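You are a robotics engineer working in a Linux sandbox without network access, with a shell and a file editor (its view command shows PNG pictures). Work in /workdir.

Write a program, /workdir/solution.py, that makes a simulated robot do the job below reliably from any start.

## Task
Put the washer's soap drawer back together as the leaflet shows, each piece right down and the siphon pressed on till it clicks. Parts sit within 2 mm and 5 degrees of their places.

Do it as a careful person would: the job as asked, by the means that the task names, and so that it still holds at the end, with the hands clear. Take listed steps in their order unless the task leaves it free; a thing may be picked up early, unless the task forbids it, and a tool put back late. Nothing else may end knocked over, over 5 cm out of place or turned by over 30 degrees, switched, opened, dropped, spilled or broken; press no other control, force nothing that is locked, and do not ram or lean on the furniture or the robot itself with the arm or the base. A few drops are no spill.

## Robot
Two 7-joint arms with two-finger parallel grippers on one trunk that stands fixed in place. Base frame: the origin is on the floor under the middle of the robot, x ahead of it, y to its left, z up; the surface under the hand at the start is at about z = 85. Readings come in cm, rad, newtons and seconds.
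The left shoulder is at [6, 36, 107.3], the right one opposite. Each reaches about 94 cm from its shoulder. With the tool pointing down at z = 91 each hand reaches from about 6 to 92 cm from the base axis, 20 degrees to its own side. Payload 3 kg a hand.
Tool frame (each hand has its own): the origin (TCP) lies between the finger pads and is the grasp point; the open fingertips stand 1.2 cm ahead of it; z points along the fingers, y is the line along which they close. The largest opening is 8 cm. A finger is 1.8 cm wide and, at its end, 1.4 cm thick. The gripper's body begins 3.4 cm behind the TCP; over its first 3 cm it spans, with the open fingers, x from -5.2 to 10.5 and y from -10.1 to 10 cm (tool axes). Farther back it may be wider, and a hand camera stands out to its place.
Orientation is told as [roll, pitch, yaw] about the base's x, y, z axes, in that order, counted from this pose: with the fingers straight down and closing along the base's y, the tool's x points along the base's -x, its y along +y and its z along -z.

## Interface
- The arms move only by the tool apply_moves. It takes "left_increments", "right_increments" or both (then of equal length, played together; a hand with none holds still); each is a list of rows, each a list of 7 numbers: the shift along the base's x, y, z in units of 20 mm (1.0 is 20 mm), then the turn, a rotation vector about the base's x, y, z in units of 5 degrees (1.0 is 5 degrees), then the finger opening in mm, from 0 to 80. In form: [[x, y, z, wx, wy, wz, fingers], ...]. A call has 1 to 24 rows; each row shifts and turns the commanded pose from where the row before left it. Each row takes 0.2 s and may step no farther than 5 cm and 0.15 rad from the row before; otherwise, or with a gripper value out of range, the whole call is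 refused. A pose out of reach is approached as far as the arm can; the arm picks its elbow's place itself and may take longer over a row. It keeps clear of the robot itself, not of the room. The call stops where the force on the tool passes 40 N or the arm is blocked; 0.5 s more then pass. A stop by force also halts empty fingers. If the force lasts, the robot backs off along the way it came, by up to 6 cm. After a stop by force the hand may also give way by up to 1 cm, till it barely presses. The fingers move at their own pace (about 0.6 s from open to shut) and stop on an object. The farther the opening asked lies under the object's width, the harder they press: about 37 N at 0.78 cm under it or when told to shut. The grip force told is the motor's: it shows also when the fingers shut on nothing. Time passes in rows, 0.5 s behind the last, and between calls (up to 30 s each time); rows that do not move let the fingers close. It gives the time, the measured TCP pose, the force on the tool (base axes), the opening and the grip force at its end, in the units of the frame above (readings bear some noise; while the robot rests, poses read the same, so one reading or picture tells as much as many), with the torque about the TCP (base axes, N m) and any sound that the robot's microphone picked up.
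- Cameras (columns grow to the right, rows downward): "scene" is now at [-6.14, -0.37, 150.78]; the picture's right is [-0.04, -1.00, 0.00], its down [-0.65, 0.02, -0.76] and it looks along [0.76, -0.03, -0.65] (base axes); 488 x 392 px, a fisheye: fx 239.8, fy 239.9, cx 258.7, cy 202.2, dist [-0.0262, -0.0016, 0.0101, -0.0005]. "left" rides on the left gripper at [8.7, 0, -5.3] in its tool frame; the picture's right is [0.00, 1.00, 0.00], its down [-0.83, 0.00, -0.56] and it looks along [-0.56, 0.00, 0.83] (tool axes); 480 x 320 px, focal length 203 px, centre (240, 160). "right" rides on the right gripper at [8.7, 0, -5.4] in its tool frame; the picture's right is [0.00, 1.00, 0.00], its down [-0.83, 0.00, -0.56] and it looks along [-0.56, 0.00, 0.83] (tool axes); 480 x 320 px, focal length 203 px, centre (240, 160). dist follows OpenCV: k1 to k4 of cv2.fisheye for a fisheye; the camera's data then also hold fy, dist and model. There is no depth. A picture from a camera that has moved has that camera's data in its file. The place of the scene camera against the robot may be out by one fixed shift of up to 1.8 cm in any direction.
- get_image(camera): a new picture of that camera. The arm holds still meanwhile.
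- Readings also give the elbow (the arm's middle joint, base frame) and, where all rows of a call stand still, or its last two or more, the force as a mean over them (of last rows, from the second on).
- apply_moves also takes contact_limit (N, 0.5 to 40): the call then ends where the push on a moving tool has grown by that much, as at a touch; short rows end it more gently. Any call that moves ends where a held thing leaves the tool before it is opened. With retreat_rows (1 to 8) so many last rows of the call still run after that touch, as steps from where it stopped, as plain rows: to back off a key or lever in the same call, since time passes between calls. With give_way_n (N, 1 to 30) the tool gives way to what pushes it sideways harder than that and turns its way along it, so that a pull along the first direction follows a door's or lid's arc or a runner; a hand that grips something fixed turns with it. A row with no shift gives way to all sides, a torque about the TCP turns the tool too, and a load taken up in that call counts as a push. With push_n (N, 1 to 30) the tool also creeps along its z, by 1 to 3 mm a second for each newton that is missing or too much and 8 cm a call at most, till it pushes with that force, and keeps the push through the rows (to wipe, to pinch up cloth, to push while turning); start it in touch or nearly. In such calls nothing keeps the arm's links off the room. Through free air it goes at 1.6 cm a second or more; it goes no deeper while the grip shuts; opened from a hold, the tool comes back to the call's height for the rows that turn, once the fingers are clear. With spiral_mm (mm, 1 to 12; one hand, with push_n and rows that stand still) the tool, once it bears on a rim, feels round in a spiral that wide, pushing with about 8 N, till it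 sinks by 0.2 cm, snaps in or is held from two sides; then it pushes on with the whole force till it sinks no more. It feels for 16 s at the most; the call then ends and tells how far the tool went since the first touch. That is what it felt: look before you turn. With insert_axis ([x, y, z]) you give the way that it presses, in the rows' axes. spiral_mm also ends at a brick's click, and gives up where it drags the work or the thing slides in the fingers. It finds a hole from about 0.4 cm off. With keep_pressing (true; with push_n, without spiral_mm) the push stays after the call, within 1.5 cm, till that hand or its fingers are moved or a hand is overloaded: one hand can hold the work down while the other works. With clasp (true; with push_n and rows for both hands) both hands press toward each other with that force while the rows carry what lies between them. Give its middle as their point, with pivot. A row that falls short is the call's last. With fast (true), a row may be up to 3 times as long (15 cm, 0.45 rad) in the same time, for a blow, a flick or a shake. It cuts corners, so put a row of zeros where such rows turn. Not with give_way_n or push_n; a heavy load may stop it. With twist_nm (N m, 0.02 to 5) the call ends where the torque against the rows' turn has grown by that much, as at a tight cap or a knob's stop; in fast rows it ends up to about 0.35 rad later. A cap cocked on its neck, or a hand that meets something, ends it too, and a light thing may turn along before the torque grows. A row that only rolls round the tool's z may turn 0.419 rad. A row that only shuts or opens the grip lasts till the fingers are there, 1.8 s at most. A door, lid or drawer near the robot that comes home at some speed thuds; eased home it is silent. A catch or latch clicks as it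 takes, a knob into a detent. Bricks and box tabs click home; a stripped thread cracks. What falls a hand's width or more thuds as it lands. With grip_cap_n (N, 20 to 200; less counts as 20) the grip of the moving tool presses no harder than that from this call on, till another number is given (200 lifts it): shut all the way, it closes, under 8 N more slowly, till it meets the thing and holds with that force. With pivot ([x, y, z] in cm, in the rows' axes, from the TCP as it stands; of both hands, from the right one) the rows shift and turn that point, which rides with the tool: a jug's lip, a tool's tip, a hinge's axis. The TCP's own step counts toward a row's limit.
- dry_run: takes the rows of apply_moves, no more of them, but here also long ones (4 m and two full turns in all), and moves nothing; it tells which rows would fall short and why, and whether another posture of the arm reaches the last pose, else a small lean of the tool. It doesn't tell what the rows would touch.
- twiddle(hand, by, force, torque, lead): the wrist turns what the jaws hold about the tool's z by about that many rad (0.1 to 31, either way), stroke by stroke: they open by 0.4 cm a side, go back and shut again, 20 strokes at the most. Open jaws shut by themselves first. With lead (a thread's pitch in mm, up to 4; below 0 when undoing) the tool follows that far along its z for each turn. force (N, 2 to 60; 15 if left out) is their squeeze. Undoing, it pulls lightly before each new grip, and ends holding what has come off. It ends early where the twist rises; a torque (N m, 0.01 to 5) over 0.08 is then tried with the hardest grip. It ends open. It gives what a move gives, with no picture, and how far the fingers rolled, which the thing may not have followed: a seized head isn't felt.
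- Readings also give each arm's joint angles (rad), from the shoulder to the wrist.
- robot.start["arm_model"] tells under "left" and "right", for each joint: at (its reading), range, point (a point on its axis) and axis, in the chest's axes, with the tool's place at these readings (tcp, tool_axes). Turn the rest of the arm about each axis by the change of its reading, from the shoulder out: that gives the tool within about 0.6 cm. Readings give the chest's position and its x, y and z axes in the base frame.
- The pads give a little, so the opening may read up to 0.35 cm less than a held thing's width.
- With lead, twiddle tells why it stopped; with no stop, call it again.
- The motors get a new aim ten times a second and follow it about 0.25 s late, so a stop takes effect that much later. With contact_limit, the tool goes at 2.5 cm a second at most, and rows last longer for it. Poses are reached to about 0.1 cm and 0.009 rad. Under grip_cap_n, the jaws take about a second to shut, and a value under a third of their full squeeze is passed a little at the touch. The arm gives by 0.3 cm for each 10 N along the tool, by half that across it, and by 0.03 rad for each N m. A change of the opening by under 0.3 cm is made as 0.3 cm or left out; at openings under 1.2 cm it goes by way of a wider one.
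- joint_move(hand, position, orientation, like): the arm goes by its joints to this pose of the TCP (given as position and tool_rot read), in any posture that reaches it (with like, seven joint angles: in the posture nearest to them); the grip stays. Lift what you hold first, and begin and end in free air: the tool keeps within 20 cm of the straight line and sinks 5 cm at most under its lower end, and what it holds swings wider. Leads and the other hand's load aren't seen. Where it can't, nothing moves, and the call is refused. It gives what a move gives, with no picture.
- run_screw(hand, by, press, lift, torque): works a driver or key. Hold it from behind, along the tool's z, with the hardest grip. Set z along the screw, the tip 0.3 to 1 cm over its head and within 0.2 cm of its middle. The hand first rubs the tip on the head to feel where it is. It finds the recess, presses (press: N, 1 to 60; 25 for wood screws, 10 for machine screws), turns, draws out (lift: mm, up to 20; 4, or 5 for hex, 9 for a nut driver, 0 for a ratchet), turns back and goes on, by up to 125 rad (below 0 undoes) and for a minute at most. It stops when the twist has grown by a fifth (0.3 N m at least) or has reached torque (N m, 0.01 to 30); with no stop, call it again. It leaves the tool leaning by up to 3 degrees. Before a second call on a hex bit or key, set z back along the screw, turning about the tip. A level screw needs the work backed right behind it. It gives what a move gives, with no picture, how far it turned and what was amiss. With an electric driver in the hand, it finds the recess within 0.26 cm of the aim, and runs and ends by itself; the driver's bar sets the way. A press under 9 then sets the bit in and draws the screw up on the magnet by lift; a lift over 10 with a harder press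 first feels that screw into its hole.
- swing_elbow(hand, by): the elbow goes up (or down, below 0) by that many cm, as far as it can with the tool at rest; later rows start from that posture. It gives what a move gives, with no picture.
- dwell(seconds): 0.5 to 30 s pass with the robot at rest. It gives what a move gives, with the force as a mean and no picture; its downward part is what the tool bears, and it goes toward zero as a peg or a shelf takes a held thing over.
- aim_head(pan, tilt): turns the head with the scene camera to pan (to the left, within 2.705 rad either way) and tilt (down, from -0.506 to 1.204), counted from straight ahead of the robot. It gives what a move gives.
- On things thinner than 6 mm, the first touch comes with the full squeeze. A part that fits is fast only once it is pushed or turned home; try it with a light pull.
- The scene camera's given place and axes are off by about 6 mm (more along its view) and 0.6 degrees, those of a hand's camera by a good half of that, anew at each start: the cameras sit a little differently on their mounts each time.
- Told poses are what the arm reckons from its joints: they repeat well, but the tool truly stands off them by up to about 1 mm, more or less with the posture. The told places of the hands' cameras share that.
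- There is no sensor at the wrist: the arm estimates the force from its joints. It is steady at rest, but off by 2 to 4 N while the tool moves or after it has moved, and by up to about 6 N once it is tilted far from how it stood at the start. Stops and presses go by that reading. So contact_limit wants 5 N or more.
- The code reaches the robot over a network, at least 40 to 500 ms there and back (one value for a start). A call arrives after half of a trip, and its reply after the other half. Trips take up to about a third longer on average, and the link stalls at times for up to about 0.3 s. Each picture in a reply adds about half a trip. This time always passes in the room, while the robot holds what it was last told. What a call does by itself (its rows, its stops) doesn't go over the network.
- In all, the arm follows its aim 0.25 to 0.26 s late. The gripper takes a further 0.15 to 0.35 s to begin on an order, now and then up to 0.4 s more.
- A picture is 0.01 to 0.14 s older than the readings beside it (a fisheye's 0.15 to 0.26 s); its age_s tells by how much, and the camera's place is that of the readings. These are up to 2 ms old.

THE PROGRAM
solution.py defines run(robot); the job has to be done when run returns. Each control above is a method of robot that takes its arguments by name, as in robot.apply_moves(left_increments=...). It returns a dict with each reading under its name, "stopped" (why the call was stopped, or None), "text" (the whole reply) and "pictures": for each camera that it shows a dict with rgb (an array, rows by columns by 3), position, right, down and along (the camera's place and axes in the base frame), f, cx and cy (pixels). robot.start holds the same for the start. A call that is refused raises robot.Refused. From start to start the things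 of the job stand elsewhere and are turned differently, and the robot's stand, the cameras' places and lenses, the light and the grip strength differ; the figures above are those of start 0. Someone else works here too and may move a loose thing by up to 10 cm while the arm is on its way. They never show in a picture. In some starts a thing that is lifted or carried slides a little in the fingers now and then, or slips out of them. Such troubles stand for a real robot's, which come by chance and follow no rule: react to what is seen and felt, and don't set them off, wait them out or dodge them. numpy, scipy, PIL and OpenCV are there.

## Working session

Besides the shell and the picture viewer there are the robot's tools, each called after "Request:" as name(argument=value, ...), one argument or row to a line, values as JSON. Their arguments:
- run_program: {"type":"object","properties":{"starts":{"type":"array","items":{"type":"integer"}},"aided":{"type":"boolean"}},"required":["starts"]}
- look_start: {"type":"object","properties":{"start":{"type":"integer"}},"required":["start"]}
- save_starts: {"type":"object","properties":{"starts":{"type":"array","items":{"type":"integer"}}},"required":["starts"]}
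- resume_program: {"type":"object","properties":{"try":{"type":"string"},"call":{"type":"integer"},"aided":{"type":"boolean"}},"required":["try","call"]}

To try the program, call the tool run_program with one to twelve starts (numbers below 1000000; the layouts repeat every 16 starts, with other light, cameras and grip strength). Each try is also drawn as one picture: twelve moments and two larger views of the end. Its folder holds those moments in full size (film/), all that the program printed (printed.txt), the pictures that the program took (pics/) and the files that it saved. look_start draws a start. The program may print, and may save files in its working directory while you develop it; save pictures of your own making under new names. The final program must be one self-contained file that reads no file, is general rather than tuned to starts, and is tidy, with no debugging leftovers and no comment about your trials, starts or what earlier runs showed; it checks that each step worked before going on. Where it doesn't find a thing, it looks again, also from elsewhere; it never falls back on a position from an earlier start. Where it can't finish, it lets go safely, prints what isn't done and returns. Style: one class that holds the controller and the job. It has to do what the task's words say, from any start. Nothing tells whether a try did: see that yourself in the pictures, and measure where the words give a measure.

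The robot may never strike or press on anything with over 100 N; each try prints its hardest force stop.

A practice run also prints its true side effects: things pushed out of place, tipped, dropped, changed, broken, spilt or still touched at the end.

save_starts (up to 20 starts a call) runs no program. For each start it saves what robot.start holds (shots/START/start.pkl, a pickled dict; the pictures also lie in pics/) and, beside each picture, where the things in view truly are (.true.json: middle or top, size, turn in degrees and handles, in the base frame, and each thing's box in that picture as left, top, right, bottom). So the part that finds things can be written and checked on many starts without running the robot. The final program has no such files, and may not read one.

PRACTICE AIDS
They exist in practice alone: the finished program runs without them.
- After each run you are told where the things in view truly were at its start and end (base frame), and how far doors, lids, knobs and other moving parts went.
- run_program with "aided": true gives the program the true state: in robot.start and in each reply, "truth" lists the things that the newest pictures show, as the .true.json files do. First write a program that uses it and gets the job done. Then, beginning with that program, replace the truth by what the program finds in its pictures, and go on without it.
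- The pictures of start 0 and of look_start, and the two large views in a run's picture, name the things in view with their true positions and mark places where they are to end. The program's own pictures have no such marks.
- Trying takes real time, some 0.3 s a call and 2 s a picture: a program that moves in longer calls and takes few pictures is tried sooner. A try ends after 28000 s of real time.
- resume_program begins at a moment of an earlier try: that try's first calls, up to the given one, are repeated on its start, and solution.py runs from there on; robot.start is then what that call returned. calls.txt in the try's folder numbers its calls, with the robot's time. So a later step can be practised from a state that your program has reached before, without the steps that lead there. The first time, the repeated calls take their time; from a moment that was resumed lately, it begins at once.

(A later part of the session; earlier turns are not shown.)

```bash
cd /workdir && cat src/b_see.py
```

```text
class DrawerJob:
    """Finds the pieces, and fits them in the leaflet's order. A step that goes wrong raises
    RuntimeError, and the piece is then taken up again from wherever it is."""

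    def __init__(self, robot):
        self.robot = robot
        self.state = robot.start
        self.aim = {hand: self.tool(hand) for hand in SIDES}
        self.opening = {hand: WIDE_OPEN for hand in SIDES}
        self.shoulder = {hand: np.add(robot.start["chest position"],
                                      robot.start["arm_model"][hand]["point"][0]) for hand in SIDES}
        self.lens = {hand: inverse(self.tool(hand)) @ self.told_camera(robot.start["pictures"][hand])
                     for hand in SIDES}
        self.mount_error = {hand: np.zeros(6) for hand in SIDES}
        self.gain = {}
        self.places = {}    # the poses of the things that lie about or sit in the drawer
        self.site = None    # the pose of the kit board's mat as the survey left it
        self.held = None    # the piece in a hand: its name, the hand, the grasp and the mishaps since
        self.last_seen = {}
        self.failed = Counter()  # how often each hand, grasp or other move has been tried in vain
        self.misses = []    # the pieces that the fingers have missed since one was last moved
        self.doubted = []   # the pieces that a picture has missed in passing
        self.reserve = 1.0  # how much of the usual margin the plans keep
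        self.clicked = False
        self.done = []

    # ------------------------------------------------------------------------ pictures

    @staticmethod
    def told_camera(picture):
        left, _, right = np.linalg.svd(np.column_stack([picture[k] for k in ("right", "down", "along")]))
        pose = shift(*picture["position"])
        pose[:3, :3] = left @ right
        return pose

    def take_view(self, camera):
        """A new picture, with all that is needed to project into it."""
        picture = self.robot.get_image(camera=camera)["pictures"][camera]
        hands = [hand_boxes(self.tool(hand), self.gap(hand)) if hand != camera
                 else placed(self.tool(hand), fingers(self.gap(hand))) for hand in SIDES]
        view = Record(camera=camera, picture=picture, told=self.told_camera(picture),
                      error=np.zeros(6), hands=joined(hands))
        self.classify(view)
        return view

    def classify(self, view):
        """Marks how well each pixel matches each colour."""
        view.rgb = view.picture["rgb"].astype(np.float32) * self.gain.get(view.camera, np.float32(1))
        red, green, blue = cv2.split(cv2.GaussianBlur(view.rgb, (0, 0), 0.7) + 3)
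        red, blue = red / green, blue / green
        neutral = ramp(blue, 0.8, 0.88) * ramp(blue, 1.26, 1.16)
        pale = neutral * ramp(red, 0.75, 0.81) * ramp(red, 1.2, 1.1)
        mossy = neutral * ramp(red, 0.85, 0.78) * ramp(red, 0.45, 0.55)
        view.match = {"blue": ramp(blue, 1.13, 1.3) * ramp(red / blue, 0.72, 0.6),
                      "green": mossy * ramp(green, 12, 24) * ramp(green, 150, 125),
                      "white": np.maximum(pale * ramp(green, 45, 65), neutral * ramp(green, 140, 170)),
                      "grey": pale * ramp(green, 30, 45) * ramp(green - 90 * ramp(blue / red, 1.17, 1.28), 130, 100)}

    def balance_colours(self, views):
        """Takes the camera's colour cast and brightness out, going by the mat."""
        spots = carry(self.places["mat"], list(product(np.arange(-8.5, 9), np.arange(-27, 28), [0])))
        samples = []
        for view in views:
            pixels, inside = self.project(view, spots)
            column, row = pixels[inside].round().astype(int).T
            samples.append(view.picture["rgb"][row, column][view.match["green"][row, column] > 0.5])
        samples = np.vstack(samples) + 0.5
        if len(samples) > 50:
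            tint = np.median(samples / samples[:, 1:2], axis=0)
            level = np.clip(80 / np.median(samples[:, 1]), 0.75, 1.35)
            self.gain[views[0].camera] = np.float32(level * np.array([0.69, 1, 1]) / tint)
        for view in views:
            self.classify(view)

    def camera_pose(self, view):
        return view.told @ twist(self.mount_error.get(view.camera, 0) + view.error)

    def project(self, view, points):
        """The pixels of points, and which of them lie in the picture."""
        picture = view.picture
        local = carry(inverse(self.camera_pose(view)), points)
        flat = local[:, :2] / np.maximum(local[:, 2:], 0.1)
        if picture.get("model") == "fisheye":
            angle = np.arctan(np.linalg.norm(flat, axis=1, keepdims=True))
            flat = unit(flat) * angle * np.polyval([*picture["dist"][::-1], 1], angle ** 2)
        pixels = flat * [picture["f"], picture.get("fy", picture["f"])] + [picture["cx"], picture["cy"]] - 0.5
        size = np.array(picture["rgb"].shape[1::-1])
        return pixels, (local[:, 2] > 2) & (pixels > 3).all(1) & (pixels < size - 4).all(1)

    def beside_board(self, boxes):
        """Boxes of the workplace, which stay where they are if the kit board is dragged."""
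        return placed(self.places["mat"] if self.site is None else self.site, boxes)

    def things(self, without=(), colour=None):
        """The boxes of the things whose places are known, or of those of one colour."""
        return joined(placed(pose, MODELS[name].boxes) for name, pose in self.places.items()
                      if name != "mat" and name not in without and colour in (None, MODELS[name].colour))

    def hidden(self, view, name, points):
        """Which points the view cannot tell about: covered, or with a like colour behind them."""
        eye = self.camera_pose(view)[:3, 3]
        covers, backdrop = [view.hands, self.things([name])], [self.things([name], MODELS[name].colour)]
        if "mat" in self.places:
            covers += [placed(self.places["mat"], HOLDERS), self.beside_board(LEAFLET)]
            if MODELS[name].colour == "white":
                backdrop.append(self.beside_board(LEAFLET))
        return in_the_way(joined(covers), eye, points) | in_the_way(joined(backdrop), eye, points, beyond=True)

    def outline(self, view, name, pose):
        """The points of a thing's outline and marks that the view shows, their outward
        directions, and their kinds: 0 for an edge, 1 or -1 for a light or a dark line."""
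        thing = MODELS[name]
        eye = carry(inverse(pose), self.camera_pose(view)[:3, 3])
        facing = np.einsum("nkj,nj->nk", thing.normals, thing.points - eye) < 0
        keep = facing[:, 0] != facing[:, 1]
        points = thing.points[keep]
        outward = unit(np.cross(points - eye, thing.along[keep]))
        outward *= np.sign((outward * thing.normals[keep].sum(1)).sum(1))[:, None]
        keep = thing.inner[keep] | ~pierces(thing.hulls, eye, points + 0.12 * outward)
        points, outward, kinds = points[keep], outward[keep], np.zeros(keep.sum())
        if thing.marks:
            spots, along, signs = thing.marks
            keep = ~in_the_way(thing.boxes, eye, spots + 0.1 * Z)
            points, kinds = np.vstack([points, spots[keep]]), np.r_[kinds, signs[keep]]
            outward = np.vstack([outward, unit(np.cross(spots - eye, along))[keep]])
        points, outward = carry(pose, points), outward @ pose[:3, :3].T
        keep = self.project(view, points)[1]
        points, outward, kinds = points[keep], outward[keep], kinds[keep]
        both_sides = np.vstack([points + 0.15 * outward, points - 0.2 * outward])
        hidden = self.hidden(view, name, both_sides).reshape(2, -1).any(0)
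        return points[~hidden], outward[~hidden], kinds[~hidden]

    def trace(self, view, name, pose, reach):
        """Looks for the real edge within reach pixels across each point of the outline."""
        points, outward, kinds = self.outline(view, name, pose)
        if not len(points):
            return None
        pixels = self.project(view, points)[0]
        eye = self.camera_pose(view)[:3, 3]
        along = unit(self.project(view, points + 0.02 * unit(np.cross(points - eye, outward)))[0] - pixels)
        across = along[:, ::-1] * [1, -1]
        across *= np.sign(((self.project(view, points + 0.02 * outward)[0] - pixels) * across).sum(1))[:, None]
        steps = np.arange(-reach - 3, reach + 3.1, 0.5)
        grid = pixels[:, None] + steps[:, None] * across[:, None]

        def sample(image):
            return sum(cv2.remap(image, (grid + k * along[:, None]).astype(np.float32), None,
                                 cv2.INTER_LINEAR, borderMode=cv2.BORDER_REPLICATE) for k in (-1, 0, 1)) / 3

        colours, match = sample(view.rgb), sample(view.match[MODELS[name].colour])
        slope = 2 * gaussian_filter1d(colours, 1.2, axis=1, order=1)
        ridge = -4 * kinds[:, None] * gaussian_filter1d(colours.mean(2), 2.0, axis=1, order=2)
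        edge = (kinds == 0)[:, None]
        if MODELS[name].colour == "blue":
            step = slope @ [0.6, 0.4, -1.0]
        else:
            step = np.linalg.norm(slope, axis=2) / np.sqrt(3)
        strength = np.where(edge, step, 2 * ridge)
        inside = np.maximum(np.roll(match, 3, axis=1), np.roll(match, 5, axis=1))
        outside = np.minimum(np.roll(match, -4, axis=1), np.roll(match, -6, axis=1))
        likely = np.where(edge, (0.05 + inside) * (1.25 - outside), 1.0)
        peak = (strength >= np.roll(strength, 1, axis=1)) & (strength > np.roll(strength, -1, axis=1))
        worth = np.where(peak & (abs(steps) <= reach) & (strength > 2.5),
                         np.sqrt(abs(strength)) * likely * np.exp(-0.5 * (steps / reach) ** 2), 0)
        rows, best = np.arange(len(points)), np.clip(worth.argmax(1), 1, len(steps) - 2)
        before, at, after = (strength[rows, best + k] for k in (-1, 0, 1))
        offset = steps[best] + 0.25 * (before - after) / np.minimum(before - 2 * at + after, -1e-6)
        found = worth[rows, best] > 0.3
        return Record(points=carry(inverse(pose), points[found]), across=across[found], edge=edge[found, 0],
                      pixels=(pixels + offset[:, None] * across)[found], offset=offset[found],
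                      likely=np.minimum(likely[rows, best][found], 1), strength=at[found], expected=len(points))

    def agreement(self, name, pose, views, outline_wanted=0):
        """The share of a thing's outline that the views bear out, counting at least so many points."""
        traces = [trace for trace in (self.trace(view, name, pose, 3) for view in views) if trace]
        hits = sum((np.exp(-0.5 * (trace.offset / 0.8) ** 2) * ramp(trace.likely, 0.05, 0.4)
                    * ramp(trace.strength, 2.5, 6.5)).sum() for trace in traces)
        return hits / max(sum(trace.expected for trace in traces) + 5, outline_wanted)

    @staticmethod
    def guess(name, pose, spreads, frame=None):
        """A pose to be refined, and how far it may be off along and about the frame's axes."""
        if frame is None:
            frame = shift(*carry(pose, MODELS[name].middle))
        return Record(name=name, pose=pose, frame=frame, spreads=np.array(spreads, float))

    def refine(self, guesses, views, reaches=(8, 5, 3, 2), view_play=0.0, calibrate=False):
        """Fits things to the edges in the views, by robust least squares, and returns their poses.

        view_play: how far each view after the first may be out. calibrate: fit the mounts, too."""
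        count, cameras = len(guesses), sorted({view.camera for view in views})
        spreads = [guess.spreads for guess in guesses]
        spreads += [np.repeat([1, 0.015], 3) * max(view_play * (k > 0 or calibrate), 1e-4)
                    for k in range(len(views))]
        spreads += [np.repeat([0.3, 0.006], 3) * (1 if calibrate else 1e-4) for _ in cameras]
        blocks = len(spreads)
        spreads = np.r_[np.concatenate(spreads), np.full(count * len(views), 0.3)]
        values = np.zeros(len(spreads))
        if calibrate:
            values[6 * (count + len(views)):6 * blocks] = np.concatenate([self.mount_error[c] for c in cameras])

        def apply():
            sixes = values[:6 * blocks].reshape(-1, 6)
            for view, error in zip(views, sixes[count:]):
                view.error = error.copy()
            if calibrate:
                self.mount_error.update(zip(cameras, sixes[count + len(views):].copy()))
            return [guess.frame @ twist(six) @ inverse(guess.frame) @ guess.pose
                    for guess, six in zip(guesses, sixes)]

        poses = apply()
        for reach in reaches:
            traces = {(g, v): self.trace(views[v], guesses[g].name, poses[g], reach)
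                      for g, v in product(range(count), range(len(views)))}
            for scale in (reach / 2.5, reach / 4, reach / 5):
                normal, pull = np.diag(spreads ** -2), values / spreads ** 2
                for (g, v), trace in traces.items():
                    if not trace or not len(trace.points):
                        continue
                    view, swell = views[v], 6 * blocks + g * len(views) + v
                    camera, points = self.camera_pose(view), carry(poses[g], trace.points)
                    miss = ((self.project(view, points)[0] - trace.pixels) * trace.across).sum(1)
                    miss += values[swell] * trace.edge
                    local = carry(inverse(camera), points)
                    slope = np.column_stack([trace.across, -(trace.across * local[:, :2]).sum(1) / local[:, 2]])
                    slope *= view.picture["f"] / local[:, 2:]
                    to_frame = inverse(guesses[g].frame)
                    own = slope @ (to_frame @ camera)[:3, :3].T
                    by_camera = -np.hstack([slope, np.cross(local, slope)])
                    jacobian = np.zeros((len(miss), len(values)))
                    jacobian[:, 6 * g:6 * g + 6] = np.hstack(
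                        [own, np.cross(carry(to_frame, points) - values[6 * g:6 * g + 3], own)])
                    for block in (count + v, count + len(views) + cameras.index(view.camera)):
                        jacobian[:, 6 * block:6 * block + 6] = by_camera
                    jacobian[:, swell] = trace.edge
                    weight = (0.3 + 0.7 * trace.likely) / (1 + (miss / scale) ** 2) ** 2 / max(scale, 0.6) ** 2
                    normal += jacobian.T @ (jacobian * weight[:, None])
                    pull += jacobian.T @ (weight * miss)
                values -= np.linalg.solve(normal, pull)
                poses = apply()
        return poses

    def matches(self, name, views, spots):
        """For each view, how well each spot has a thing's colour; nan where the view cannot tell."""
        matches = np.full((len(views), len(spots)), np.nan, np.float32)
        motley = joined(self.beside_board(boxes) for boxes in (LEAFLET, OFF_TABLE) if "mat" in self.places)
        for match, view in zip(matches, views):
            pixels, shown = self.project(view, spots)
            shown[shown] = ~(self.hidden(view, name, spots[shown])
                             | in_the_way(motley, view.told[:3, 3], spots[shown], beyond=True))
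            column, row = pixels[shown].round().astype(int).T
            match[shown] = view.match[MODELS[name].colour][row, column]
        return matches

    @staticmethod
    def template(name, pose, height, cell):
        """A filter that answers to a thing's cross section with free space round it."""
        thing = MODELS[name]
        size = int(np.linalg.norm(carry(pose, thing.corners)[:, :2], axis=1).max() / cell) + 5
        inner = np.zeros((2 * size + 1,) * 2, np.uint8)
        for frame, half in zip(*placed(pose, thing.boxes)):
            ends = carry(frame, np.array(list(product((-1, 1), repeat=3))) * half)
            if name == "shell" or ends[:, 2].min() - 0.3 < height < ends[:, 2].max() + 0.3:
                cv2.fillConvexPoly(inner, cv2.convexHull(np.int32((ends[:, 1::-1] / cell + size) * 16)), 1, shift=4)
        outer = cv2.dilate(inner, np.ones((7, 7))) - inner
        return np.float32(inner / inner.sum() - outer / outer.sum())

    def candidates(self, name, views, middle, extent, floors, yaws, count):
        """Rough poses of a thing: so many for each way that it can lie on each of the floors."""
        thing, cell, poses = MODELS[name], 0.4, []
        xs, ys = (np.arange(at - far, at + far, cell) for at, far in zip(middle, extent))
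        for (rest, height), floor in product(thing.rests, floors):
            lying = shift(*-carry(rest, thing.middle)[:2], -carry(rest, thing.corners)[:, 2].min()) @ rest
            spots = np.stack(np.meshgrid(xs, ys, [floor + height], indexing="ij"), -1).reshape(-1, 3)
            space = np.nan_to_num(np.fmin.reduce(self.matches(name, views, spots)) - 0.4).reshape(len(xs), len(ys))
            found, distinct = [], []
            for yaw in yaws:
                score = cv2.filter2D(space, -1, self.template(name, turn(z=yaw) @ lying, height, cell),
                                     borderType=cv2.BORDER_CONSTANT)
                for _ in range(2):
                    i, j = np.unravel_index(score.argmax(), score.shape)
                    found.append((score[i, j], shift(xs[i], ys[j], floor) @ turn(z=yaw) @ lying))
                    score[max(i - 8, 0):i + 9, max(j - 8, 0):j + 9] = -1
            for score, pose in sorted(found, key=lambda entry: -entry[0]):
                if score > 0.2 and len(distinct) < count and all(
                        min(self.mismatch(name, pose, alike) for alike in (other, half_turned(other, thing.middle))) > 2
                        for other in distinct):
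                    distinct.append(pose)
            poses += distinct
        return poses

    def tumbled(self, name, views, middle, count=12):
        """Rough poses of a piece that may lean any way: those that best fill what has its colour."""
        thing, cell, shape = MODELS[name], 0.4, np.array([90, 90, 36])
        corner = np.r_[middle[:2] - cell * shape[:2] / 2, TABLE_HEIGHT - 2 * cell]
        spots = corner + cell * np.indices(shape).reshape(3, -1).T
        votes = np.nansum(self.matches(name, views, spots) - 0.6, axis=0) / len(views)
        space = np.where(spots[:, 2] > TABLE_HEIGHT - cell, votes, -0.4).reshape(shape)
        centres = np.argsort(-gaussian_filter(np.maximum(space, 0), 2.0), axis=None)[:1200]
        centres = np.column_stack(np.unravel_index(centres, shape))
        padded = np.pad(gaussian_filter(space, 0.6), 24, constant_values=-0.2)
        strides = np.array(padded.strides) // padded.itemsize
        rim = (thing.points - thing.middle)[::len(thing.points) // 50]
        probes = np.vstack([rim - 0.3 * unit(rim), rim + 0.9 * unit(rim)])
        weights, found, poses = np.repeat([1.0, -0.7], len(rim)), [], []
        for rotation in Rotation.random(3000, random_state=0):
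            offsets = np.rint(rotation.apply(probes) / cell).astype(int) @ strides
            scores = padded.take(((centres + 24) @ strides)[:, None] + offsets) @ weights
            found.append((scores.max(), corner + cell * centres[scores.argmax()], rotation))
        for _, centre, rotation in sorted(found, key=lambda entry: -entry[0]):
            pose = twist([*centre, *rotation.as_rotvec()]) @ shift(*-thing.middle)
            if len(poses) < count and all(self.mismatch(name, pose, other) > 2 for other in poses):
                poses.append(pose)
        return poses

    @staticmethod
    def mismatch(name, pose, other):
        """How far the corners of a thing lie apart between two poses, at the most."""
        thing = MODELS[name]
        corners = np.outer([0, 6.8], Z) if name == "siphon" else thing.corners
        spins = (0, 180) if name in ("gate", "divider") else (0,)
        return min(np.linalg.norm(carry(pose @ turn(z=spin), corners) - carry(other, corners), axis=1).max()
                   for spin in spins)

    def best_fit(self, name, poses, views, spreads, frame=None, reaches=(9, 6, 4, 3, 2), outline_wanted=0):
        """Refines each of the poses, and returns the best with its agreement. That is less for a
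        loose piece that would be sunk in the table or hang in the air."""
        best = None, 0.0
        for pose in poses:
            pose, = self.refine([self.guess(name, pose, spreads, frame)], views, reaches)
            agreement = self.agreement(name, pose, views, outline_wanted)
            if name in ORDER and not self.held:
                boxes, supports = placed(pose, MODELS[name].boxes), joined([self.ground(), self.things([name])])
                agreement -= 0.3 * max(-clearance(boxes, self.ground()) - 0.25, clearance(boxes, supports) - 0.4, 0)
            best = max(best, (pose, agreement), key=lambda entry: entry[1])
        return best
```

```bash
cd /workdir && head -c 29000 src/d_job.py
```

```text
    # ------------------------------------------------------------------------ finding things

    def middle(self, name):
        return carry(self.places[name], MODELS[name].middle)

    def note(self, name, pose):
        """Keeps a thing's pose. What sits in the drawer goes with it."""
        if name == "shell" and self.done:
            moved = pose @ inverse(self.places[name])
            self.places.update({piece: moved @ self.places[piece] for piece in self.done})
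        if name == "siphon" and abs(pose[2, 2]) < 0.9:
            pose = pose @ turn(z=heading(-pose[2, :2]))
        self.places[name] = pose

    def find_mat(self, view):
        """Finds the kit board's mat roughly, in one picture; returns whether it is there."""
        rough = self.candidates("mat", [view], (65, 0), (42, 60), [TABLE_HEIGHT + BOARD_HEIGHT], range(-24, 25, 4), 2)
        pose, agreement = self.best_fit("mat", rough, [view], (2, 2, 0.01, 1e-4, 1e-4, 0.1))
        if agreement > GLIMPSED:
            self.places["mat"] = pose
        return agreement > GLIMPSED

    def find_board(self):
        """Draws the hands back, and finds the kit board with the scene camera and then with a hand's."""
        for hand, side in SIDES.items():
            x, y, z = self.aim[hand][:3, 3]
            self.move(hand, shift(min(x, 44), y, max(z, 110)) @ DOWN)
            self.move(hand, shift(40, 38 * side, max(z, 110)) @ DOWN)
        for pan, tilt in ((0, 0.72), (0.3, 0.6), (-0.3, 0.6), (0, 0.95)):
            self.robot.aim_head(pan=pan, tilt=tilt)
            self.state = self.robot.dwell(seconds=0.5)
            for hand, side in reversed(SIDES.items()) if self.find_mat(self.take_view("scene")) else ():
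                for view in self.look_round(hand, carry(self.places["mat"], (-1, 13 * side, 2)), 1, (32, 36), room=7):
                    self.balance_colours([view])
                    if self.find_mat(view):
                        return
        raise RuntimeError("the kit board is not in sight")

    def find_shell(self, views):
        """Finds the drawer's shell anywhere on or by the kit board."""
        mat = self.places["mat"]
        yaws = heading(mat[:3, 0]) + np.arange(-40, 41, 5)
        rough = self.candidates("shell", views, mat[:2, 3], (24, 30), [mat[2, 3]], yaws, 3) if views else []
        pose, agreement = self.best_fit("shell", rough, views, (1.5, 1.5, 0.5, 0.003, 0.003, 0.1))
        if agreement < 0.15:
            raise RuntimeError("the drawer's shell is not in sight")
        self.note("shell", pose)

    def follow_shell(self, views, guesses=()):
        """Fits the shell anew, since it slides easily, together with other things; returns their poses."""
        flat = levelled(self.places["shell"], self.places["mat"][2, 3])
        shell, *poses = self.refine([self.guess("shell", flat, (0.3, 0.3, 0.07, 0.002, 0.002, 0.03)), *guesses],
                                    views, (7, 4, 3, 2), view_play=0.08)
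        if self.agreement("shell", shell, views) < FOUND:
            self.follow_board(views[-1].camera)
            raise RuntimeError("the drawer's shell was not where it had been")
        self.note("shell", shell)
        return poses

    def follow_board(self, hand):
        """Finds the shell anew, and the kit board, which may have been dragged along with it."""
        views = self.look_round(hand, self.middle("shell"), 4, (28, 34))
        mat, before = self.places["mat"], self.places["shell"]
        self.find_shell(views)
        dragged = levelled(self.places["shell"] @ inverse(before) @ mat, mat[2, 3])
        pose, agreement = self.best_fit("mat", [mat, dragged], views, (0.5, 0.5, 0.01, 1e-4, 1e-4, 0.02))
        if agreement > FOUND and self.mismatch("mat", pose, mat) > AMISS:
            self.places["mat"] = pose

    def spot(self, name, views, middle, extent, likely=()):
        """The best pose for a piece round a point, or among likely poses, and its agreement."""
        floors, own_middle = self.places["mat"][2, 3] - np.array([0, BOARD_HEIGHT]), MODELS[name].middle
        play = 0.7, 0.7, 0.4, 0.1, 0.1, 0.15
        rough = self.candidates(name, views, middle[:2], extent, floors, range(0, 360, 15), 2)
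        rough += [half_turned(pose, own_middle) for pose in rough]
        pose, agreement = self.best_fit(name, [*likely, *rough], views, play, outline_wanted=60)
        if agreement < GLIMPSED:
            return pose, agreement
        near = [pose @ shift(*way * 0.7 * axis) for way, axis in product((1, -1), (X, Y, Z))]
        near += [pose @ turn_about(own_middle, *180 * axis) for axis in (X, Y, Z)]
        return self.best_fit(name, [pose, *near], views, play, outline_wanted=60)

    def survey(self, distances):
        """Finds all things, and learns how the cameras sit on the hands."""
        self.places, self.site, views = {}, None, []
        self.find_board()
        for hand, side in SIDES.items():
            seen = self.look_round(hand, carry(self.places["mat"], (-1, 13 * side, 2)), 3, distances + 6, room=3.5)
            seen += self.look_round(hand, carry(self.places["mat"], (0, 0, 3)), 3, distances, room=3.5)
            if len(seen) < 3:
                raise RuntimeError(f"the {hand} hand has no place to look from")
            self.balance_colours(seen)
            views += seen
        self.places["mat"], = self.refine([self.guess("mat", self.places["mat"], (1, 1, 0.5, 0.001, 0.001, 0.02))],
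                                          views, (10, 6))
        self.find_shell(views)
        self.calibrate(views)
        if min(self.agreement(name, pose, views) for name, pose in self.places.items()) < GLIMPSED:
            raise RuntimeError("the pictures do not agree with one another")
        for name in ("front", "mat", "gate", "divider", "cover", "siphon"):
            mat = self.places["mat"]
            if name == "mat":  # once more, since the front may have passed for one of its ends
                pose, agreement = self.best_fit(name, [mat @ shift(y=y) for y in range(-8, 9)], views,
                                                (0.1, 0.5, 0.01, 1e-4, 1e-4, 0.003), reaches=(6, 3))
            elif hasattr(MODELS[name], "holder"):
                pose, agreement = self.best_fit(name, [mat @ MODELS[name].holder], views,
                                                (0.3, 0.1, 0.05, 0.02, 0.005, 0.02), reaches=(4, 3, 2))
            else:
                pose, agreement = self.spot(name, views, mat[:3, 3], (26, 44))
            if agreement > FOUND:
                self.note(name, pose)
        self.calibrate(views)
        self.site = self.places["mat"]

    def calibrate(self, views):
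        """Fits all things and the cameras' mounts together."""
        guesses = [self.guess(name, levelled(pose, pose[2, 3]), (0.5, 0.5, 0.5, 0.001, 0.001, 0.03))
                   if name in ("mat", "shell") else self.guess(name, pose, (0.3, 0.3, 0.2, 0.05, 0.05, 0.05))
                   for name, pose in self.places.items()]
        for guess, pose in zip(guesses, self.refine(guesses, views, (7, 5, 3, 2), view_play=0.05, calibrate=True)):
            self.note(guess.name, pose)

    def search(self, name):
        """Looks for a piece where it was last, and then all over the workplace. The longer it
        takes, the poorer a likeness will do."""
        mat, thing = self.places["mat"], MODELS[name]
        areas = [carry(mat, (x, y, 1)) for x, y in ((0, -22), (0, 22), (0, 0), (-20, -15), (-20, 15), (-5, -40))]
        if name in self.last_seen:
            last = np.r_[min(self.last_seen[name][0], mat[0, 3] + 8), self.last_seen[name][1], mat[2, 3] + 1]
            areas = [last] + sorted(areas, key=lambda area: np.linalg.norm(area - last))
        likely = [self.seat(name)] + ([mat @ thing.holder] if hasattr(thing, "holder") else [])
        best = None, 0.0
        for looks, (distances, area) in enumerate(product(((26, 32), (19, 23)), areas)):
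            hand = "left" if area[1] > mat[1, 3] else "right"
            views = self.look_round(hand, area, 4, distances)
            if self.missed("shell", views):
                self.follow_board(hand)
            if len(views) > 1:
                found = self.spot(name, views, area, (20, 20), likely + self.tumbled(name, views, area))
                best = max(best, found, key=lambda entry: entry[1])
            if best[1] > max(SURE - 0.04 * looks, FOUND):
                return self.note(name, best[0])
        raise LookupError(f"the {name} is not to be found")

    def missed(self, name, views):
        """Whether the views should show a thing well, and do not."""
        pose = self.places[name]
        return (sum(len(self.outline(view, name, pose)[0]) for view in views) > 25
                and self.best_fit(name, [pose], views, (0.15, 0.15, 0.1, 0.01, 0.01, 0.02))[1] < GLIMPSED)

    # ------------------------------------------------------------------------ planning

    def seat(self, name):
        return self.places["shell"] @ MODELS[name].seat

    def stance(self, hand, name, pose, grasp, obstacles, plays=(0.8, 0.45)):
        """What it costs to have the hand on a piece that rests at pose, and the opening to use.

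        plays: the room to leave between each finger and the piece, in the order of choice."""
        best, tool = (np.inf, None), pose @ grasp.pose
        reserve = 0.3 * self.reserve if self.load(hand) else self.reserve
        if tool[2, 2] > -0.6 or self.strain(hand, tool, reserve) == np.inf:
            return best
        hover = backed_off(tool, HOVER)
        load = name and Record(name=name, grasp=grasp)
        above = [hover, self.lifted(hover, grasp.width), self.lifted(tool, grasp.width, load)]
        strain = max(self.strain(hand, other, reserve) for other in [tool] + above)
        if strain == np.inf:
            return best
        strain += 2 * ramp(SIDES[hand] * (self.places["mat"] - tool)[1, 3], 5, 25)
        overhead = joined([hand_boxes(other, max(grasp.width + 1.6, LOOKING_GAP)) for other in above]
                          + [self.forearm(hand, other) for other in (tool, above[-1])])
        room_overhead = clearance(overhead, obstacles) - 0.6
        for price, play in enumerate(plays):
            opening = float(np.clip(grasp.width + 2 * play, NEARLY_SHUT, WIDE_OPEN))
            if clearance(hand_boxes(tool, opening), self.ground()) > (-0.3 if grasp.on_ground else 0.02):
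                hands = joined(hand_boxes(backed_off(tool, back), opening) for back in (0, 1.5, 3.5))
                room = min(clearance(hands, obstacles), room_overhead)
                if room > 0.15 * reserve:
                    best = min(best, (strain + price + 2 * ramp(room, 1.0, 0.1), opening))
            if best[0] < strain + 1:
                break
        return best

    def seating(self, hand, name, grasp):
        """The cheapest way to bring a piece home with this grasp: the cost, the arrival and the opening."""
        best = np.inf, None, None
        if grasp.final:
            obstacles, seat = self.obstacles([name]), self.seat(name)
            for arrival in sorted(MODELS[name].arrivals, key=lambda a: self.strain(hand, seat @ a @ grasp.pose))[:6]:
                cost, opening = self.stance(hand, name, seat @ arrival, grasp, obstacles, plays=(0.6, 0.25))
                cost += 250 * (1 - arrival[2, 2])
                if cost < best[0]:
                    best = cost, arrival, opening
        return best

    def meeting(self, name, grasps):
        """Where the hands best hold a piece together with these grasps: the cost and its pose."""
        left, right = grasps["left"].pose, grasps["right"].pose
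        across = left[:3, 2] - right[:3, 2]
        apart = clearance(*(gripping(grasp.pose, grasp.width) for grasp in grasps.values()))
        if np.linalg.norm(across) < 0.5 or apart < 0.4:
            return np.inf, None
        down = left[:3, 2] + right[:3, 2]
        down = unit(down) if np.linalg.norm(down) > 0.1 else left[:3, 0]
        own = axes(-unit(across), unit(np.cross(across, np.cross(-down, across))), (left + right)[:3, 3] / 2)
        x, y, z = self.places["mat"][:3, 3]
        spot = (max(x - 20, 50), np.clip(0, y - 10, y + 10)) if x > 63 else (54, y - 22)
        best, others = (np.inf, None), joined([self.obstacles([name]), self.ground()])
        for rise, yaw, roll in product((4, 7, 11, 17), (0, -25, 25), (0, -40, 40, -90, 90, 180)):
            pose = shift(*spot, z + rise) @ turn(z=yaw) @ turn(y=roll) @ inverse(own)
            cost = abs(yaw) / 50 + (rise - 4) / 4 + sum(self.strain(hand, pose @ grasps[hand].pose) for hand in SIDES)
            if cost < best[0] and all(clearance(self.body(pose @ grasp.pose, WIDE_OPEN, Record(name=name, grasp=grasp)),
                                                others) > 2 for grasp in grasps.values()):
                best = cost, pose
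        return best

    def endings(self, name):
        """For each hand, the grasps that bring a piece home, each with its cost, cheapest first."""
        endings = {hand: [(grasp.cost + self.seating(hand, name, grasp)[0], grasp) for grasp in MODELS[name].grasps]
                   for hand in SIDES}
        return {hand: sorted((entry for entry in entries if entry[0] < np.inf), key=lambda entry: entry[0])
                for hand, entries in endings.items()}

    def handing(self, hand, name, grasp, endings):
        """The cheapest way home by way of the other hand: the cost, its grasp and where they meet."""
        best = np.inf, None, None
        for ending, second in endings[OTHER[hand]]:
            ending += HANDOVER_COST + FAILURE_COST * self.failed[OTHER[hand], id(second)]
            if ending < best[0]:
                cost, pose = self.meeting(name, {hand: grasp, OTHER[hand]: second})
                if ending + cost < best[0]:
                    best = ending + cost, second, pose
        return best

    def takings(self, name, pose, without=()):
        """The ways to take a piece up from a pose, cheapest first."""
        obstacles, ways = self.obstacles([name, *without]), []
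        for hand, grasp in product(SIDES, MODELS[name].grasps):
            cost, opening = self.stance(hand, name, pose, grasp, obstacles)
            tool, hold = pose @ grasp.pose, grasp.becomes or grasp
            shut, swung = placed(tool, fingers(hold.width)), placed(tool @ inverse(hold.pose), MODELS[name].boxes)
            if cost < np.inf and clearance(shut, obstacles) > 0 and (hold is grasp or clearance(swung, obstacles) > -0.2):
                cost += grasp.cost + FAILURE_COST * (self.failed[hand, id(grasp)] + self.failed[hand] / 2)
                ways.append(Record(cost=cost, name=name, hand=hand, grasp=grasp, opening=opening))
        return sorted(ways, key=lambda way: way.cost)

    def route(self, name, pose, endings, without=()):
        """The way to take a piece up from which it is best brought home, or None."""
        best = np.inf, None
        for way in self.takings(name, pose, without):
            if way.cost < best[0]:
                hold = way.grasp.becomes or way.grasp
                onward = min([cost - hold.cost for cost, grasp in endings[way.hand] if grasp is hold], default=np.inf)
                if min(onward, best[0] - way.cost) > HANDOVER_COST + 2:
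                    onward = min(onward, self.handing(way.hand, name, hold, endings)[0])
                if way.cost + onward < best[0]:
                    best = way.cost + onward, way
        return best[1]

    @staticmethod
    def touch(points, slide, pressed, yaw, lean, roll, opening, aside, place):
        """A pose that sets a fingertip to a piece's points to slide it: behind it, at a place between its
        foot and its top, or else pressed on it, at a place along it. bite: how well it catches."""
        ahead, across, middle = unit(slide), unit(np.cross(Z, slide)), points.mean(0)
        foot, top = points[:, 2].min(), points[:, 2].max()
        tool = turn(z=yaw) @ turn(x=roll) @ turn(y=lean) @ DOWN
        tip = carry(tool @ shift(y=opening / 2), FINGERTIP)
        spot = middle + 0.3 * aside * np.ptp(points @ across) * across
        lane = points[np.argsort(abs((points - spot) @ across))[:len(points) // 4]]
        rear, length = ((lane - spot) @ ahead).min(), np.ptp(lane @ ahead)
        if pressed:
            level, bite = top, 0.2
            spot = spot + (rear + (0.25 + 0.5 * place) * length) * ahead
        else:
            level = foot + (0.05 if place < 0.25 else 1.6 * place)
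            bite = lane[:, 2].max() - level - tip[(tip @ ahead).argmax(), 2] + tip[:, 2].min()
            spot = spot + (rear - np.ptp(tip @ ahead) / 2 - 0.5) * ahead
        return Record(pose=shift(*(spot - tip.mean(0))[:2], level - tip[:, 2].min()) @ tool, width=float(opening),
                      on_ground=level < foot + 0.1, pressed=pressed, rise=top - level + 0.5, bite=bite,
                      cost=4 * pressed + abs(aside) + ramp(bite, 0.8, 0.15) + abs(lean) / 45)

    def pushing(self, name, slide, cost):
        """The best touch to slide a piece by so much, with its hand, or None. The hand comes down
        where the slide ends, and reaches back over the piece."""
        pose, obstacles, ground = self.places[name], self.obstacles([name]), self.ground()
        own = placed(pose, MODELS[name].boxes)
        points = carry(shift(z=-np.clip(clearance(own, ground), -0.4, 0.4)) @ pose, MODELS[name].points)
        rolls = name == "siphon" and np.linalg.norm(np.cross(slide, pose[:3, 2])) < 3.1

        def way(numbers, pressed):
            touch = self.touch(points, slide, pressed, *numbers)
            start = hand_boxes(touch.pose, touch.width)
            swept = joined(placed(shift(*share * slide + rise * Z), start)
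                           for share, rise in product((0, 0.33, 0.67, 1), (0, touch.rise)))
            room = clearance(swept, obstacles)
            lacks = [0.3 - room, -clearance(swept, ground), 0.17 - touch.bite,
                     0 if pressed else 0.3 - clearance(start, own)]
            if max(lacks) > 0:
                return Record(cost=UNFIT + 10 + np.maximum(lacks, 0).sum())
            strain, hand = min((self.stance(hand, None, shift(*slide), touch, obstacles, plays=(0,))[0]
                                + self.strain(hand, shift(z=touch.rise) @ touch.pose), hand) for hand in SIDES)
            return Record(cost=min(cost + strain + touch.cost + 2 * ramp(room, 1.5, 0.3), UNFIT + 20),
                          name=name, hand=hand, touch=touch, slide=slide)

        bounds = (-200, 200), (-45, 45), (-15, 0), (NEARLY_SHUT, WIDE_OPEN), (-1, 1), (0, 1)
        for pressed in (False, True) if rolls or np.ptp(points[:, 2]) < 0.6 else (False,):
            found = differential_evolution(lambda numbers: way(numbers, pressed).cost, bounds, seed=0, tol=0,
                                           strategy="randtobest1bin", popsize=12, maxiter=25, polish=False)
            if found.fun < UNFIT:
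                return way(found.x, pressed)
        return None

    def sliding(self, name):
        """A way to slide a piece to where it can be taken, or else has more room; or None. It may
        brush along things, which turn it into line."""
        pose, boxes, obstacles, slides = self.places[name], MODELS[name].boxes, self.obstacles([name]), []
        barriers = joined([obstacles, placed(shift(z=-0.5), self.ground())])
        start = clearance(placed(pose, boxes), obstacles)
        for angle, length in product(range(0, 360, 30), (3, 5.5)):
            slide, across = carry(turn(z=angle), [length * X, Y])
            for yaw, aside in product((0, -12, 12, -24, 24), (0, -0.5, 0.5)):
                lined_up = shift(*aside * across) @ turn_about(self.middle(name), z=yaw) @ pose
                on_the_way = [placed(shift(*step) @ lined_up, boxes) for step in (*spread(0 * slide, slide)[0], slide)]
                if clearance(joined(on_the_way), barriers) > min(start - 0.1, 0.1):
                    gain = min(clearance(on_the_way[-1], obstacles), 8) - start - 0.2 * slide[0]
                    gain += 8 * bool(self.takings(name, shift(*slide) @ lined_up))
                    cost = abs(yaw) / 12 + abs(aside) + FAILURE_COST * self.failed[(name, *slide)] - gain
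                    slides += [(slide, cost)] * int(gain > 0)
                    break
        ways = (self.pushing(name, *entry) for entry in sorted(slides, key=lambda entry: entry[1]))
        return min(islice(filter(None, ways), 3), key=lambda way: way.cost, default=None)

    def resting_places(self, hand, name, grasp):
        """Where the held piece can be laid on the free table, each with the opening to let it go."""
        thing, mat, pose = MODELS[name], self.places["mat"], DOWN @ inverse(grasp.pose)
        rest = max((rest for rest, _ in thing.rests), key=lambda rest: rest[2, :3] @ pose[2, :3])
        settled = twist([0, 0, 0, *Rotation.align_vectors([Z], [pose[:3, :3] @ rest[2, :3]])[0].as_rotvec()]) @ pose
        obstacles, places = self.obstacles([name]), []
        for lying, y, yaw in product((settled, pose), (22, 8, -8), sorted(range(-180, 180, 30), key=abs)):
            foot = [*carry(lying, thing.middle)[:2], carry(lying, thing.corners)[:, 2].min()]
            place = mat @ shift(-20, y * SIDES[hand], -BOARD_HEIGHT) @ turn(z=yaw) @ shift(*np.negative(foot)) @ lying
            if clearance(placed(place, thing.boxes), obstacles) > 4 and (lying is settled or not places):
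                cost, opening = self.stance(hand, name, shift(z=0.3) @ place, grasp, obstacles)
                if cost < np.inf:
                    places.append((place, opening))
        return places

    # ------------------------------------------------------------------------ handling

    def shut_on(self, hand, name, grasp):
        """Shuts the fingers; returns the hold if their gap shows that they have the piece as intended.

        The jaws centre the piece, but leave it as it lay between them."""
        off = inverse(self.places[name] @ grasp.pose) @ self.tool(hand)
        room_to_swing, grasp = shift(z=0.4 * bool(grasp.becomes)), grasp.becomes or grasp
        made = grasp.pose @ twist((off[0, 3], 0, off[2, 3], 0, rotation_vector(off)[1], 0))
        self.set_fingers(hand, 0.0)
        self.play(hand, [room_to_swing @ self.aim[hand]] * 3)
        if not -min(0.45, 0.6 * grasp.width) < self.gap(hand) - grasp.width < min(0.3, 0.4 * grasp.width):
            return None
        return Record(name=name, hand=hand, grasp=Record(**{**vars(grasp), "pose": made}), mishaps=0)

    def check_scene(self, name, view):
        """Finds a piece exactly, from over it, and makes sure that nothing near it has been moved."""
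        pose, agreement = self.best_fit(name, [self.places[name]], [view], (0.2, 0.2, 0.04, 0.01, 0.01, 0.03),
                                        reaches=(6, 4, 3, 2))
        moved = [other for other in ORDER if other not in (name, *self.done) and self.doubted.count(other) < 2
                 and np.linalg.norm(self.middle(other) - self.middle(name)) < 22 and self.missed(other, [view])]
        self.doubted += moved
        if agreement < FOUND:
            moved.append(name)
        for piece in moved:
            self.lose(piece)
        if moved:
            raise RuntimeError(f"not where it was: {', '.join(moved)}")
        self.places[name] = pose

    def pick(self, way):
        """Takes a piece up, after a last look from over it."""
        name, hand, grasp = way.name, way.hand, way.grasp
        self.failed.update([hand, (hand, id(grasp))])
        self.park(OTHER[hand])
        self.set_fingers(hand, max(way.opening, LOOKING_GAP))
        self.go(hand, backed_off(self.places[name] @ grasp.pose, HOVER))
        self.check_scene(name, self.take_view(hand))
        goal = self.places[name] @ grasp.pose
        self.set_fingers(hand, way.opening)
        self.move(hand, backed_off(goal, HOVER - 1))
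        if not self.feel(hand, backed_off(goal, 1.5), step=0.5):
            self.feel(hand, backed_off(goal, -0.3 * grasp.on_ground), step=0.3)
        if np.linalg.norm((self.tool(hand) - goal)[:3, 3]) < 0.5:
            if grasp.on_ground:  # fingertips that bear on the table would jam
                self.move(hand, shift(z=0.03) @ self.tool(hand))
            self.held = self.shut_on(hand, name, grasp)
        if not self.held:
            self.set_fingers(hand, way.opening)
            self.move(hand, backed_off(self.aim[hand], HOVER))
            self.lose(name)
            self.misses.append(name)
            raise RuntimeError(f"the fingers missed the {name}")
        self.failed.subtract([hand, (hand, id(grasp))])
        self.misses.clear()
        self.move(hand, shift(z=2.0) @ self.aim[hand], step=1.0)

    def slide(self, way):
        """Pushes or drags a piece a short way over the table. Where it ends has to be seen anew."""
        name, hand, touch, along = way.name, way.hand, way.touch, shift(*way.slide)
        over = shift(z=touch.rise) @ touch.pose
        self.failed[(name, *way.slide)] += 1
        self.misses.clear()
        self.park(OTHER[hand])
        self.set_fingers(hand, touch.width)
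        self.go(hand, along @ shift(z=HOVER) @ touch.pose)
        if not any(self.feel(hand, pose, step=0.5) for pose in (along @ over, over)):
            met = self.feel(hand, shift(z=-0.3 * (touch.on_ground or touch.pressed)) @ touch.pose, step=0.25, limit=6)
            if touch.on_ground:
                self.move(hand, shift(z=0.05) @ self.tool(hand) if met else touch.pose)
            if (self.tool(hand) - touch.pose)[2, 3] < 0.4:
                guard = {"push_n": 7} if touch.pressed else {"contact_limit": 7}
                self.play(hand, self.between(hand, self.aim[hand], along @ self.aim[hand], 0.4), **guard)
        self.places[name], self.reserve = along @ self.places[name], 1.0
        self.lose(name)
        self.move(hand, shift(*-0.2 * unit(way.slide)[:2], touch.rise) @ self.aim[hand], step=1.0)
        self.move(hand, along @ over, step=1.5)
        self.follow_board(hand)

    def let_go(self, opening):
        """Opens the fingers round the piece and draws the hand off upward."""
        hand, self.held = self.held.hand, None
        self.set_fingers(hand, opening)
        self.move(hand, backed_off(self.aim[hand], 3.5), step=1.0)

    def lay_aside(self, endings=None):
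        """Lays the held piece on the table; given its endings, so that it can be taken home from there."""
        name, hand, grasp = self.held.name, self.held.hand, self.held.grasp
        self.park(OTHER[hand])
        places = self.resting_places(hand, name, grasp)
        for place, opening in chain((entry for entry in places if endings and self.route(name, entry[0], endings)),
                                    places):
            if self.travel(hand, shift(z=2.0) @ place @ grasp.pose):
                self.feel(hand, shift(z=-1.0) @ place @ grasp.pose, step=0.25, limit=6)
                self.let_go(opening)
                self.lose(name)
                self.reserve = 1.0
                return
        raise RuntimeError(f"there is no place to lay the {name} down")

    def measure_hold(self, views, with_shell):
        """Finds how the piece sits between the fingers, and where the shell is, in the same views."""
        name, grasp, tool = self.held.name, self.held.grasp, self.tool(self.held.hand)
        frame, rock, swing = tool, *[0.008 if grasp.width < 2 else 0.04] * 2
        if name == "front":  # its rounded rim lets it rock, but only about its length
            frame, rock, swing = axes(tool[:3, 1], unit(np.cross(self.places[name][:3, 0], tool[:3, 1])),
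                                      tool[:3, 3]), 0.1, 0.003
        firm, loose = (0.15, 0.08, 0.15, rock, 0.006, swing), (0.5, 0.08, 0.5, rock, 0.12, swing)
        pose, agreement = self.best_fit(name, [tool @ inverse(grasp.pose)], views, firm, frame)
        slides = product((0, -0.6, 0.6), (0, 0.9), (0, -12, 12, -30, 30)) if agreement < SURE else [(0, 0, 0)]
        slid, better = self.best_fit(name, [tool @ shift(x, 0, z) @ turn(y=lean) @ inverse(grasp.pose)
                                            for x, z, lean in slides], views, loose, frame)
        pose, agreement, play = (slid, better, loose) if better > agreement + 0.06 else (pose, agreement, firm)
        if agreement < FOUND:
            raise RuntimeError(f"the {name} is not to be made out between the fingers")
        self.places[name] = pose
        if with_shell:
            pose, = self.follow_shell(views, [self.guess(name, pose, play, frame)])
        self.places[name] = pose
        grasp.pose = inverse(pose) @ tool

    def watch(self, name, hand):
        """A picture of a piece at this hand, taken by the other hand from the side."""
        closing = self.tool(hand)[:3, 1]
        points = carry(self.places[name], MODELS[name].points[::5])
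        self.set_fingers(OTHER[h
```

```bash
cd /workdir && tail -c +29001 src/d_job.py
```

```text
and], WIDE_OPEN)
        view = self.look(OTHER[hand], points, (19, 23, 28, 34),
                         lambda direction, distance: 20 * (0.4 + abs(direction @ closing)) / distance, room=2.5)
        return view or self.take_view(OTHER[hand])

    def hand_over(self, second, meeting):
        """Passes the held piece to the other hand, which takes it with the second grasp."""
        name, giver = self.held.name, self.held.hand
        taker = OTHER[giver]
        opening = min(second.width + 1.8, WIDE_OPEN)
        self.failed[taker, id(second)] += 1
        self.park(taker)
        self.go(giver, meeting @ self.held.grasp.pose)
        self.set_fingers(taker, max(opening, LOOKING_GAP))
        self.go(taker, self.places[name] @ second.pose @ shift(z=-HOVER))
        self.measure_hold([self.take_view(taker), self.take_view(giver)], with_shell=False)
        goal = self.places[name] @ second.pose
        if clearance(gripping(goal, second.width), gripping(self.tool(giver), self.held.grasp.width)) < 0.2:
            self.failed[taker, id(second)] -= 1
            raise RuntimeError(f"the {name} has slid, and the hands would meet")
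        self.set_fingers(taker, opening)
        self.move(taker, goal @ shift(z=1 - HOVER))
        taken = None if self.feel(taker, goal, step=0.5) else self.shut_on(taker, name, second)
        leaver, width = (giver, self.held.grasp.width) if taken else (taker, second.width)
        self.held = taken or self.held
        self.set_fingers(leaver, min(width + 1.6, WIDE_OPEN))
        self.move(leaver, self.aim[leaver] @ shift(z=-HOVER), step=1.5)
        if not taken:
            raise RuntimeError(f"the {taker} hand missed the {name}")
        self.failed[taker, id(second)] -= 1
        self.park(giver)

    def press(self, hand):
        """Presses the held piece down, a little harder each time, till it clicks or bears the full push."""
        for _ in range(12):
            self.clicked |= self.state[f"{hand}_force"][2] > FULL_PUSH
            if not self.clicked:
                self.feel(hand, shift(z=-0.2) @ self.aim[hand], step=0.1, limit=15)
        return self.clicked

    def lower(self, hand, home, slack):
        """Lowers the hand to its pose at the seat. Where the piece catches, it taps round about that
        place till the piece goes in. Returns whether it is down."""
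        for nudge in NUDGES:
            goal = shift(*self.places["shell"][:3, :2] @ nudge) @ home
            self.move(hand, shift(z=(self.aim[hand] - home)[2, 3]) @ goal, step=1.0)
            met = (self.feel(hand, shift(z=0.9) @ goal, step=0.3)
                   or self.feel(hand, shift(z=-0.6) @ goal, step=0.15, limit=10))
            if (self.tool(hand) - home)[2, 3] < slack:
                return True
            if not met:  # the arm itself is at a stop
                break
            self.move(hand, shift(z=0.6) @ self.aim[hand], step=1.0)
        return False

    def insert(self, arrival, opening):
        """Lines the held piece up over its seat by both cameras, and brings it home."""
        name, hand, thing = self.held.name, self.held.hand, MODELS[self.held.name]

        def over_seat(height):
            return self.seat(name) @ shift(z=height) @ arrival @ self.held.grasp.pose

        self.park(OTHER[hand])
        self.go(hand, over_seat(thing.entry + 2.0))
        for look in range(4):
            side = self.take_view(OTHER[hand]) if look else self.watch(name, hand)
            self.measure_hold([self.take_view(hand), side], with_shell=True)
            change = inverse(self.tool(hand)) @ over_seat(thing.entry + (0.8 if look else 2.0))
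            self.move(hand, over_seat(thing.entry + 0.8), step=1.0)
            if np.linalg.norm(change[:3, 3]) < 0.3 and np.linalg.norm(rotation_vector(change)) < 0.04:
                break
        if name == "siphon":
            home = self.lower(hand, over_seat(0), slack=0.7) and self.press(hand) or self.clicked
        else:
            home = self.lower(hand, over_seat(0), slack=0.35)
        if not home:
            self.move(hand, over_seat(thing.entry + 2.0), step=1.0)
            raise RuntimeError(f"the {name} has not gone home")
        if name == "cover":  # it is drawn toward its fin and its lower edge, so that the far edges fall in
            draw = self.places["shell"][:3, :2] @ (0.2 * unit(arrival[:2, 2]) + (0, 0.15)) + 0.05 * Z
            self.move(hand, shift(*draw) @ self.aim[hand], step=0.1)
        self.places[name] = self.seat(name)
        self.let_go(opening)

    # ------------------------------------------------------------------------ the job

    def inspect(self, name):
        """Looks the drawer over, to see that this piece and the earlier ones sit in their places."""
        hand = min(SIDES, key=lambda hand: np.linalg.norm(self.tool(hand)[:3, 3] - self.middle("shell")))
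        views = (self.look_round(hand, self.middle("shell"), 3, (22, 26))
                 or self.look_round(OTHER[hand], self.middle("shell"), 3, (22, 26, 32)))
        if not views:
            raise RuntimeError("there is no place to look at the drawer from")
        self.follow_shell(views)
        self.done.append(name)
        self.places.update({piece: self.seat(piece) for piece in self.done})
        for piece in [piece for piece in self.done if piece != "siphon"]:  # that one has told by its click
            seat = self.seat(piece)
            agreement = self.best_fit(piece, [seat], views, (0.1, 0.1, 0.1, 0.01, 0.01, 0.01), reaches=(4, 3, 2))[1]
            perches = [seat @ shift(z=0.3) @ turn(x, y) for x, y in ((0, 0), (4, 0), (-4, 0), (0, 7), (0, -7))]
            pose, better = self.best_fit(piece, perches, views, (0.3, 0.3, 0.3, 0.08, 0.08, 0.05), reaches=(6, 4, 3, 2))
            if better > max(agreement + 0.12, FOUND) and self.mismatch(piece, pose, seat) > AMISS:
                self.places[piece] = pose
            elif self.missed(piece, views):
                self.lose(piece)
            else:
                continue
            self.done.remove(piece)
            raise RuntimeError(f"the {piece} does not sit in its place")
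        self.reserve = 1.0
        self.failed.clear()

    def carry_on(self, name):
        """Does the next step with the piece in the hand."""
        hand, grasp = self.held.hand, self.held.grasp
        if self.held.name != name or self.held.mishaps >= MISHAPS_PER_HOLD:
            return self.lay_aside()
        cost, arrival, opening = self.seating(hand, name, grasp)
        if cost < np.inf:
            return self.insert(arrival, opening)
        endings = self.endings(name)
        cost, second, meeting = self.handing(hand, name, grasp, endings)
        return self.hand_over(second, meeting) if cost < np.inf else self.lay_aside(endings)

    def advance(self, name):
        """Does the next step on a piece's way home."""
        for hand in SIDES:
            limit = WOUND_SHOULDER[bool(self.load(hand)) and not self.held.mishaps]
            if abs(self.state[f"{hand}_joint angles"][0]) > limit and self.failed[hand, "untwist"] < 2:
                return self.untwist(hand)
        if self.held:
            return self.carry_on(name)
        for piece in ORDER:
            if piece not in self.places:
                return self.search(piece)
        if self.clicked if name == "siphon" else self.mismatch(name, self.places[name], self.seat(name)) < AMISS:
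            return self.inspect(name)
        if self.misses.count(name) >= MISSES_PER_PLACE and (way := self.sliding(name)):
            return self.slide(way)
        endings = self.endings(name)
        way = self.route(name, self.places[name], endings)
        return self.pick(way) if way else self.make_room(name, endings)

    def make_room(self, name, endings):
        """Takes up or slides a piece that is in the way, or the piece itself, or at last one near it."""
        loose = [piece for piece in reversed(ORDER) if piece not in (name, *self.done)]
        blocking = [piece for piece in loose if self.route(name, self.places[name], endings, without=[piece])]
        near = [piece for piece in loose if np.linalg.norm(self.middle(piece) - self.middle(name)) < 16]
        for to_take, to_slide in ((blocking + [name], [name] + blocking), (near, near)):
            for piece in to_take:
                if ways := self.takings(piece, self.places[piece]):
                    return self.pick(ways[0])
            for piece in to_slide:
                if way := self.sliding(piece):
                    return self.slide(way)
        self.reserve /= 3
        self.lose(name)
        raise (RuntimeError if self.reserve > 0.1 else LookupError)(f"there is no way to take the {name}")

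    def attempt(self, step, *arguments):
        """Does a step; returns whether it went well, and tells the trouble if not."""
        try:
            step(*arguments)
            return True
        except (RuntimeError, self.robot.Refused) as trouble:
            print(f"Setback: {trouble}.")
            if self.held:
                self.held.mishaps += 1
            return False

    def assemble(self):
        steps = dict.fromkeys(ORDER, 0)
        while name := next((piece for piece in ORDER if piece not in self.done), None):
            steps[name] += 1
            if steps[name] > STEPS_PER_PIECE:
                raise LookupError(f"no way was found to fit the {name}")
            self.attempt(self.advance, name)

    def set_down(self):
        """Lowers the held piece till something bears it, and lets go."""
        hand = self.held.hand
        self.feel(hand, shift(z=TABLE_HEIGHT - self.aim[hand][2, 3]) @ self.aim[hand], limit=6)
        self.let_go(min(self.held.grasp.width + 1.2, WIDE_OPEN))

    def run(self):
        """Does the job, and in any case ends with empty hands, clear of the work."""
        try:
            if not any(self.attempt(self.survey, np.array([23, 28]) + farther) for farther in (0, 4, -3)):
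                raise LookupError("the drawer is not to be found")
            self.assemble()
        except LookupError as trouble:
            print(f"Giving up: {trouble}.")
        for release in (self.lay_aside, self.set_down):
            if self.held:
                self.attempt(release)
        for hand in SIDES if self.places else ():
            self.attempt(self.park, hand)
        missing = [name for name in ORDER if name not in self.done]
        print(f"Not done: {', '.join(missing)}." if missing else "The drawer is back together.")


def run(robot):
    DrawerJob(robot).run()
```

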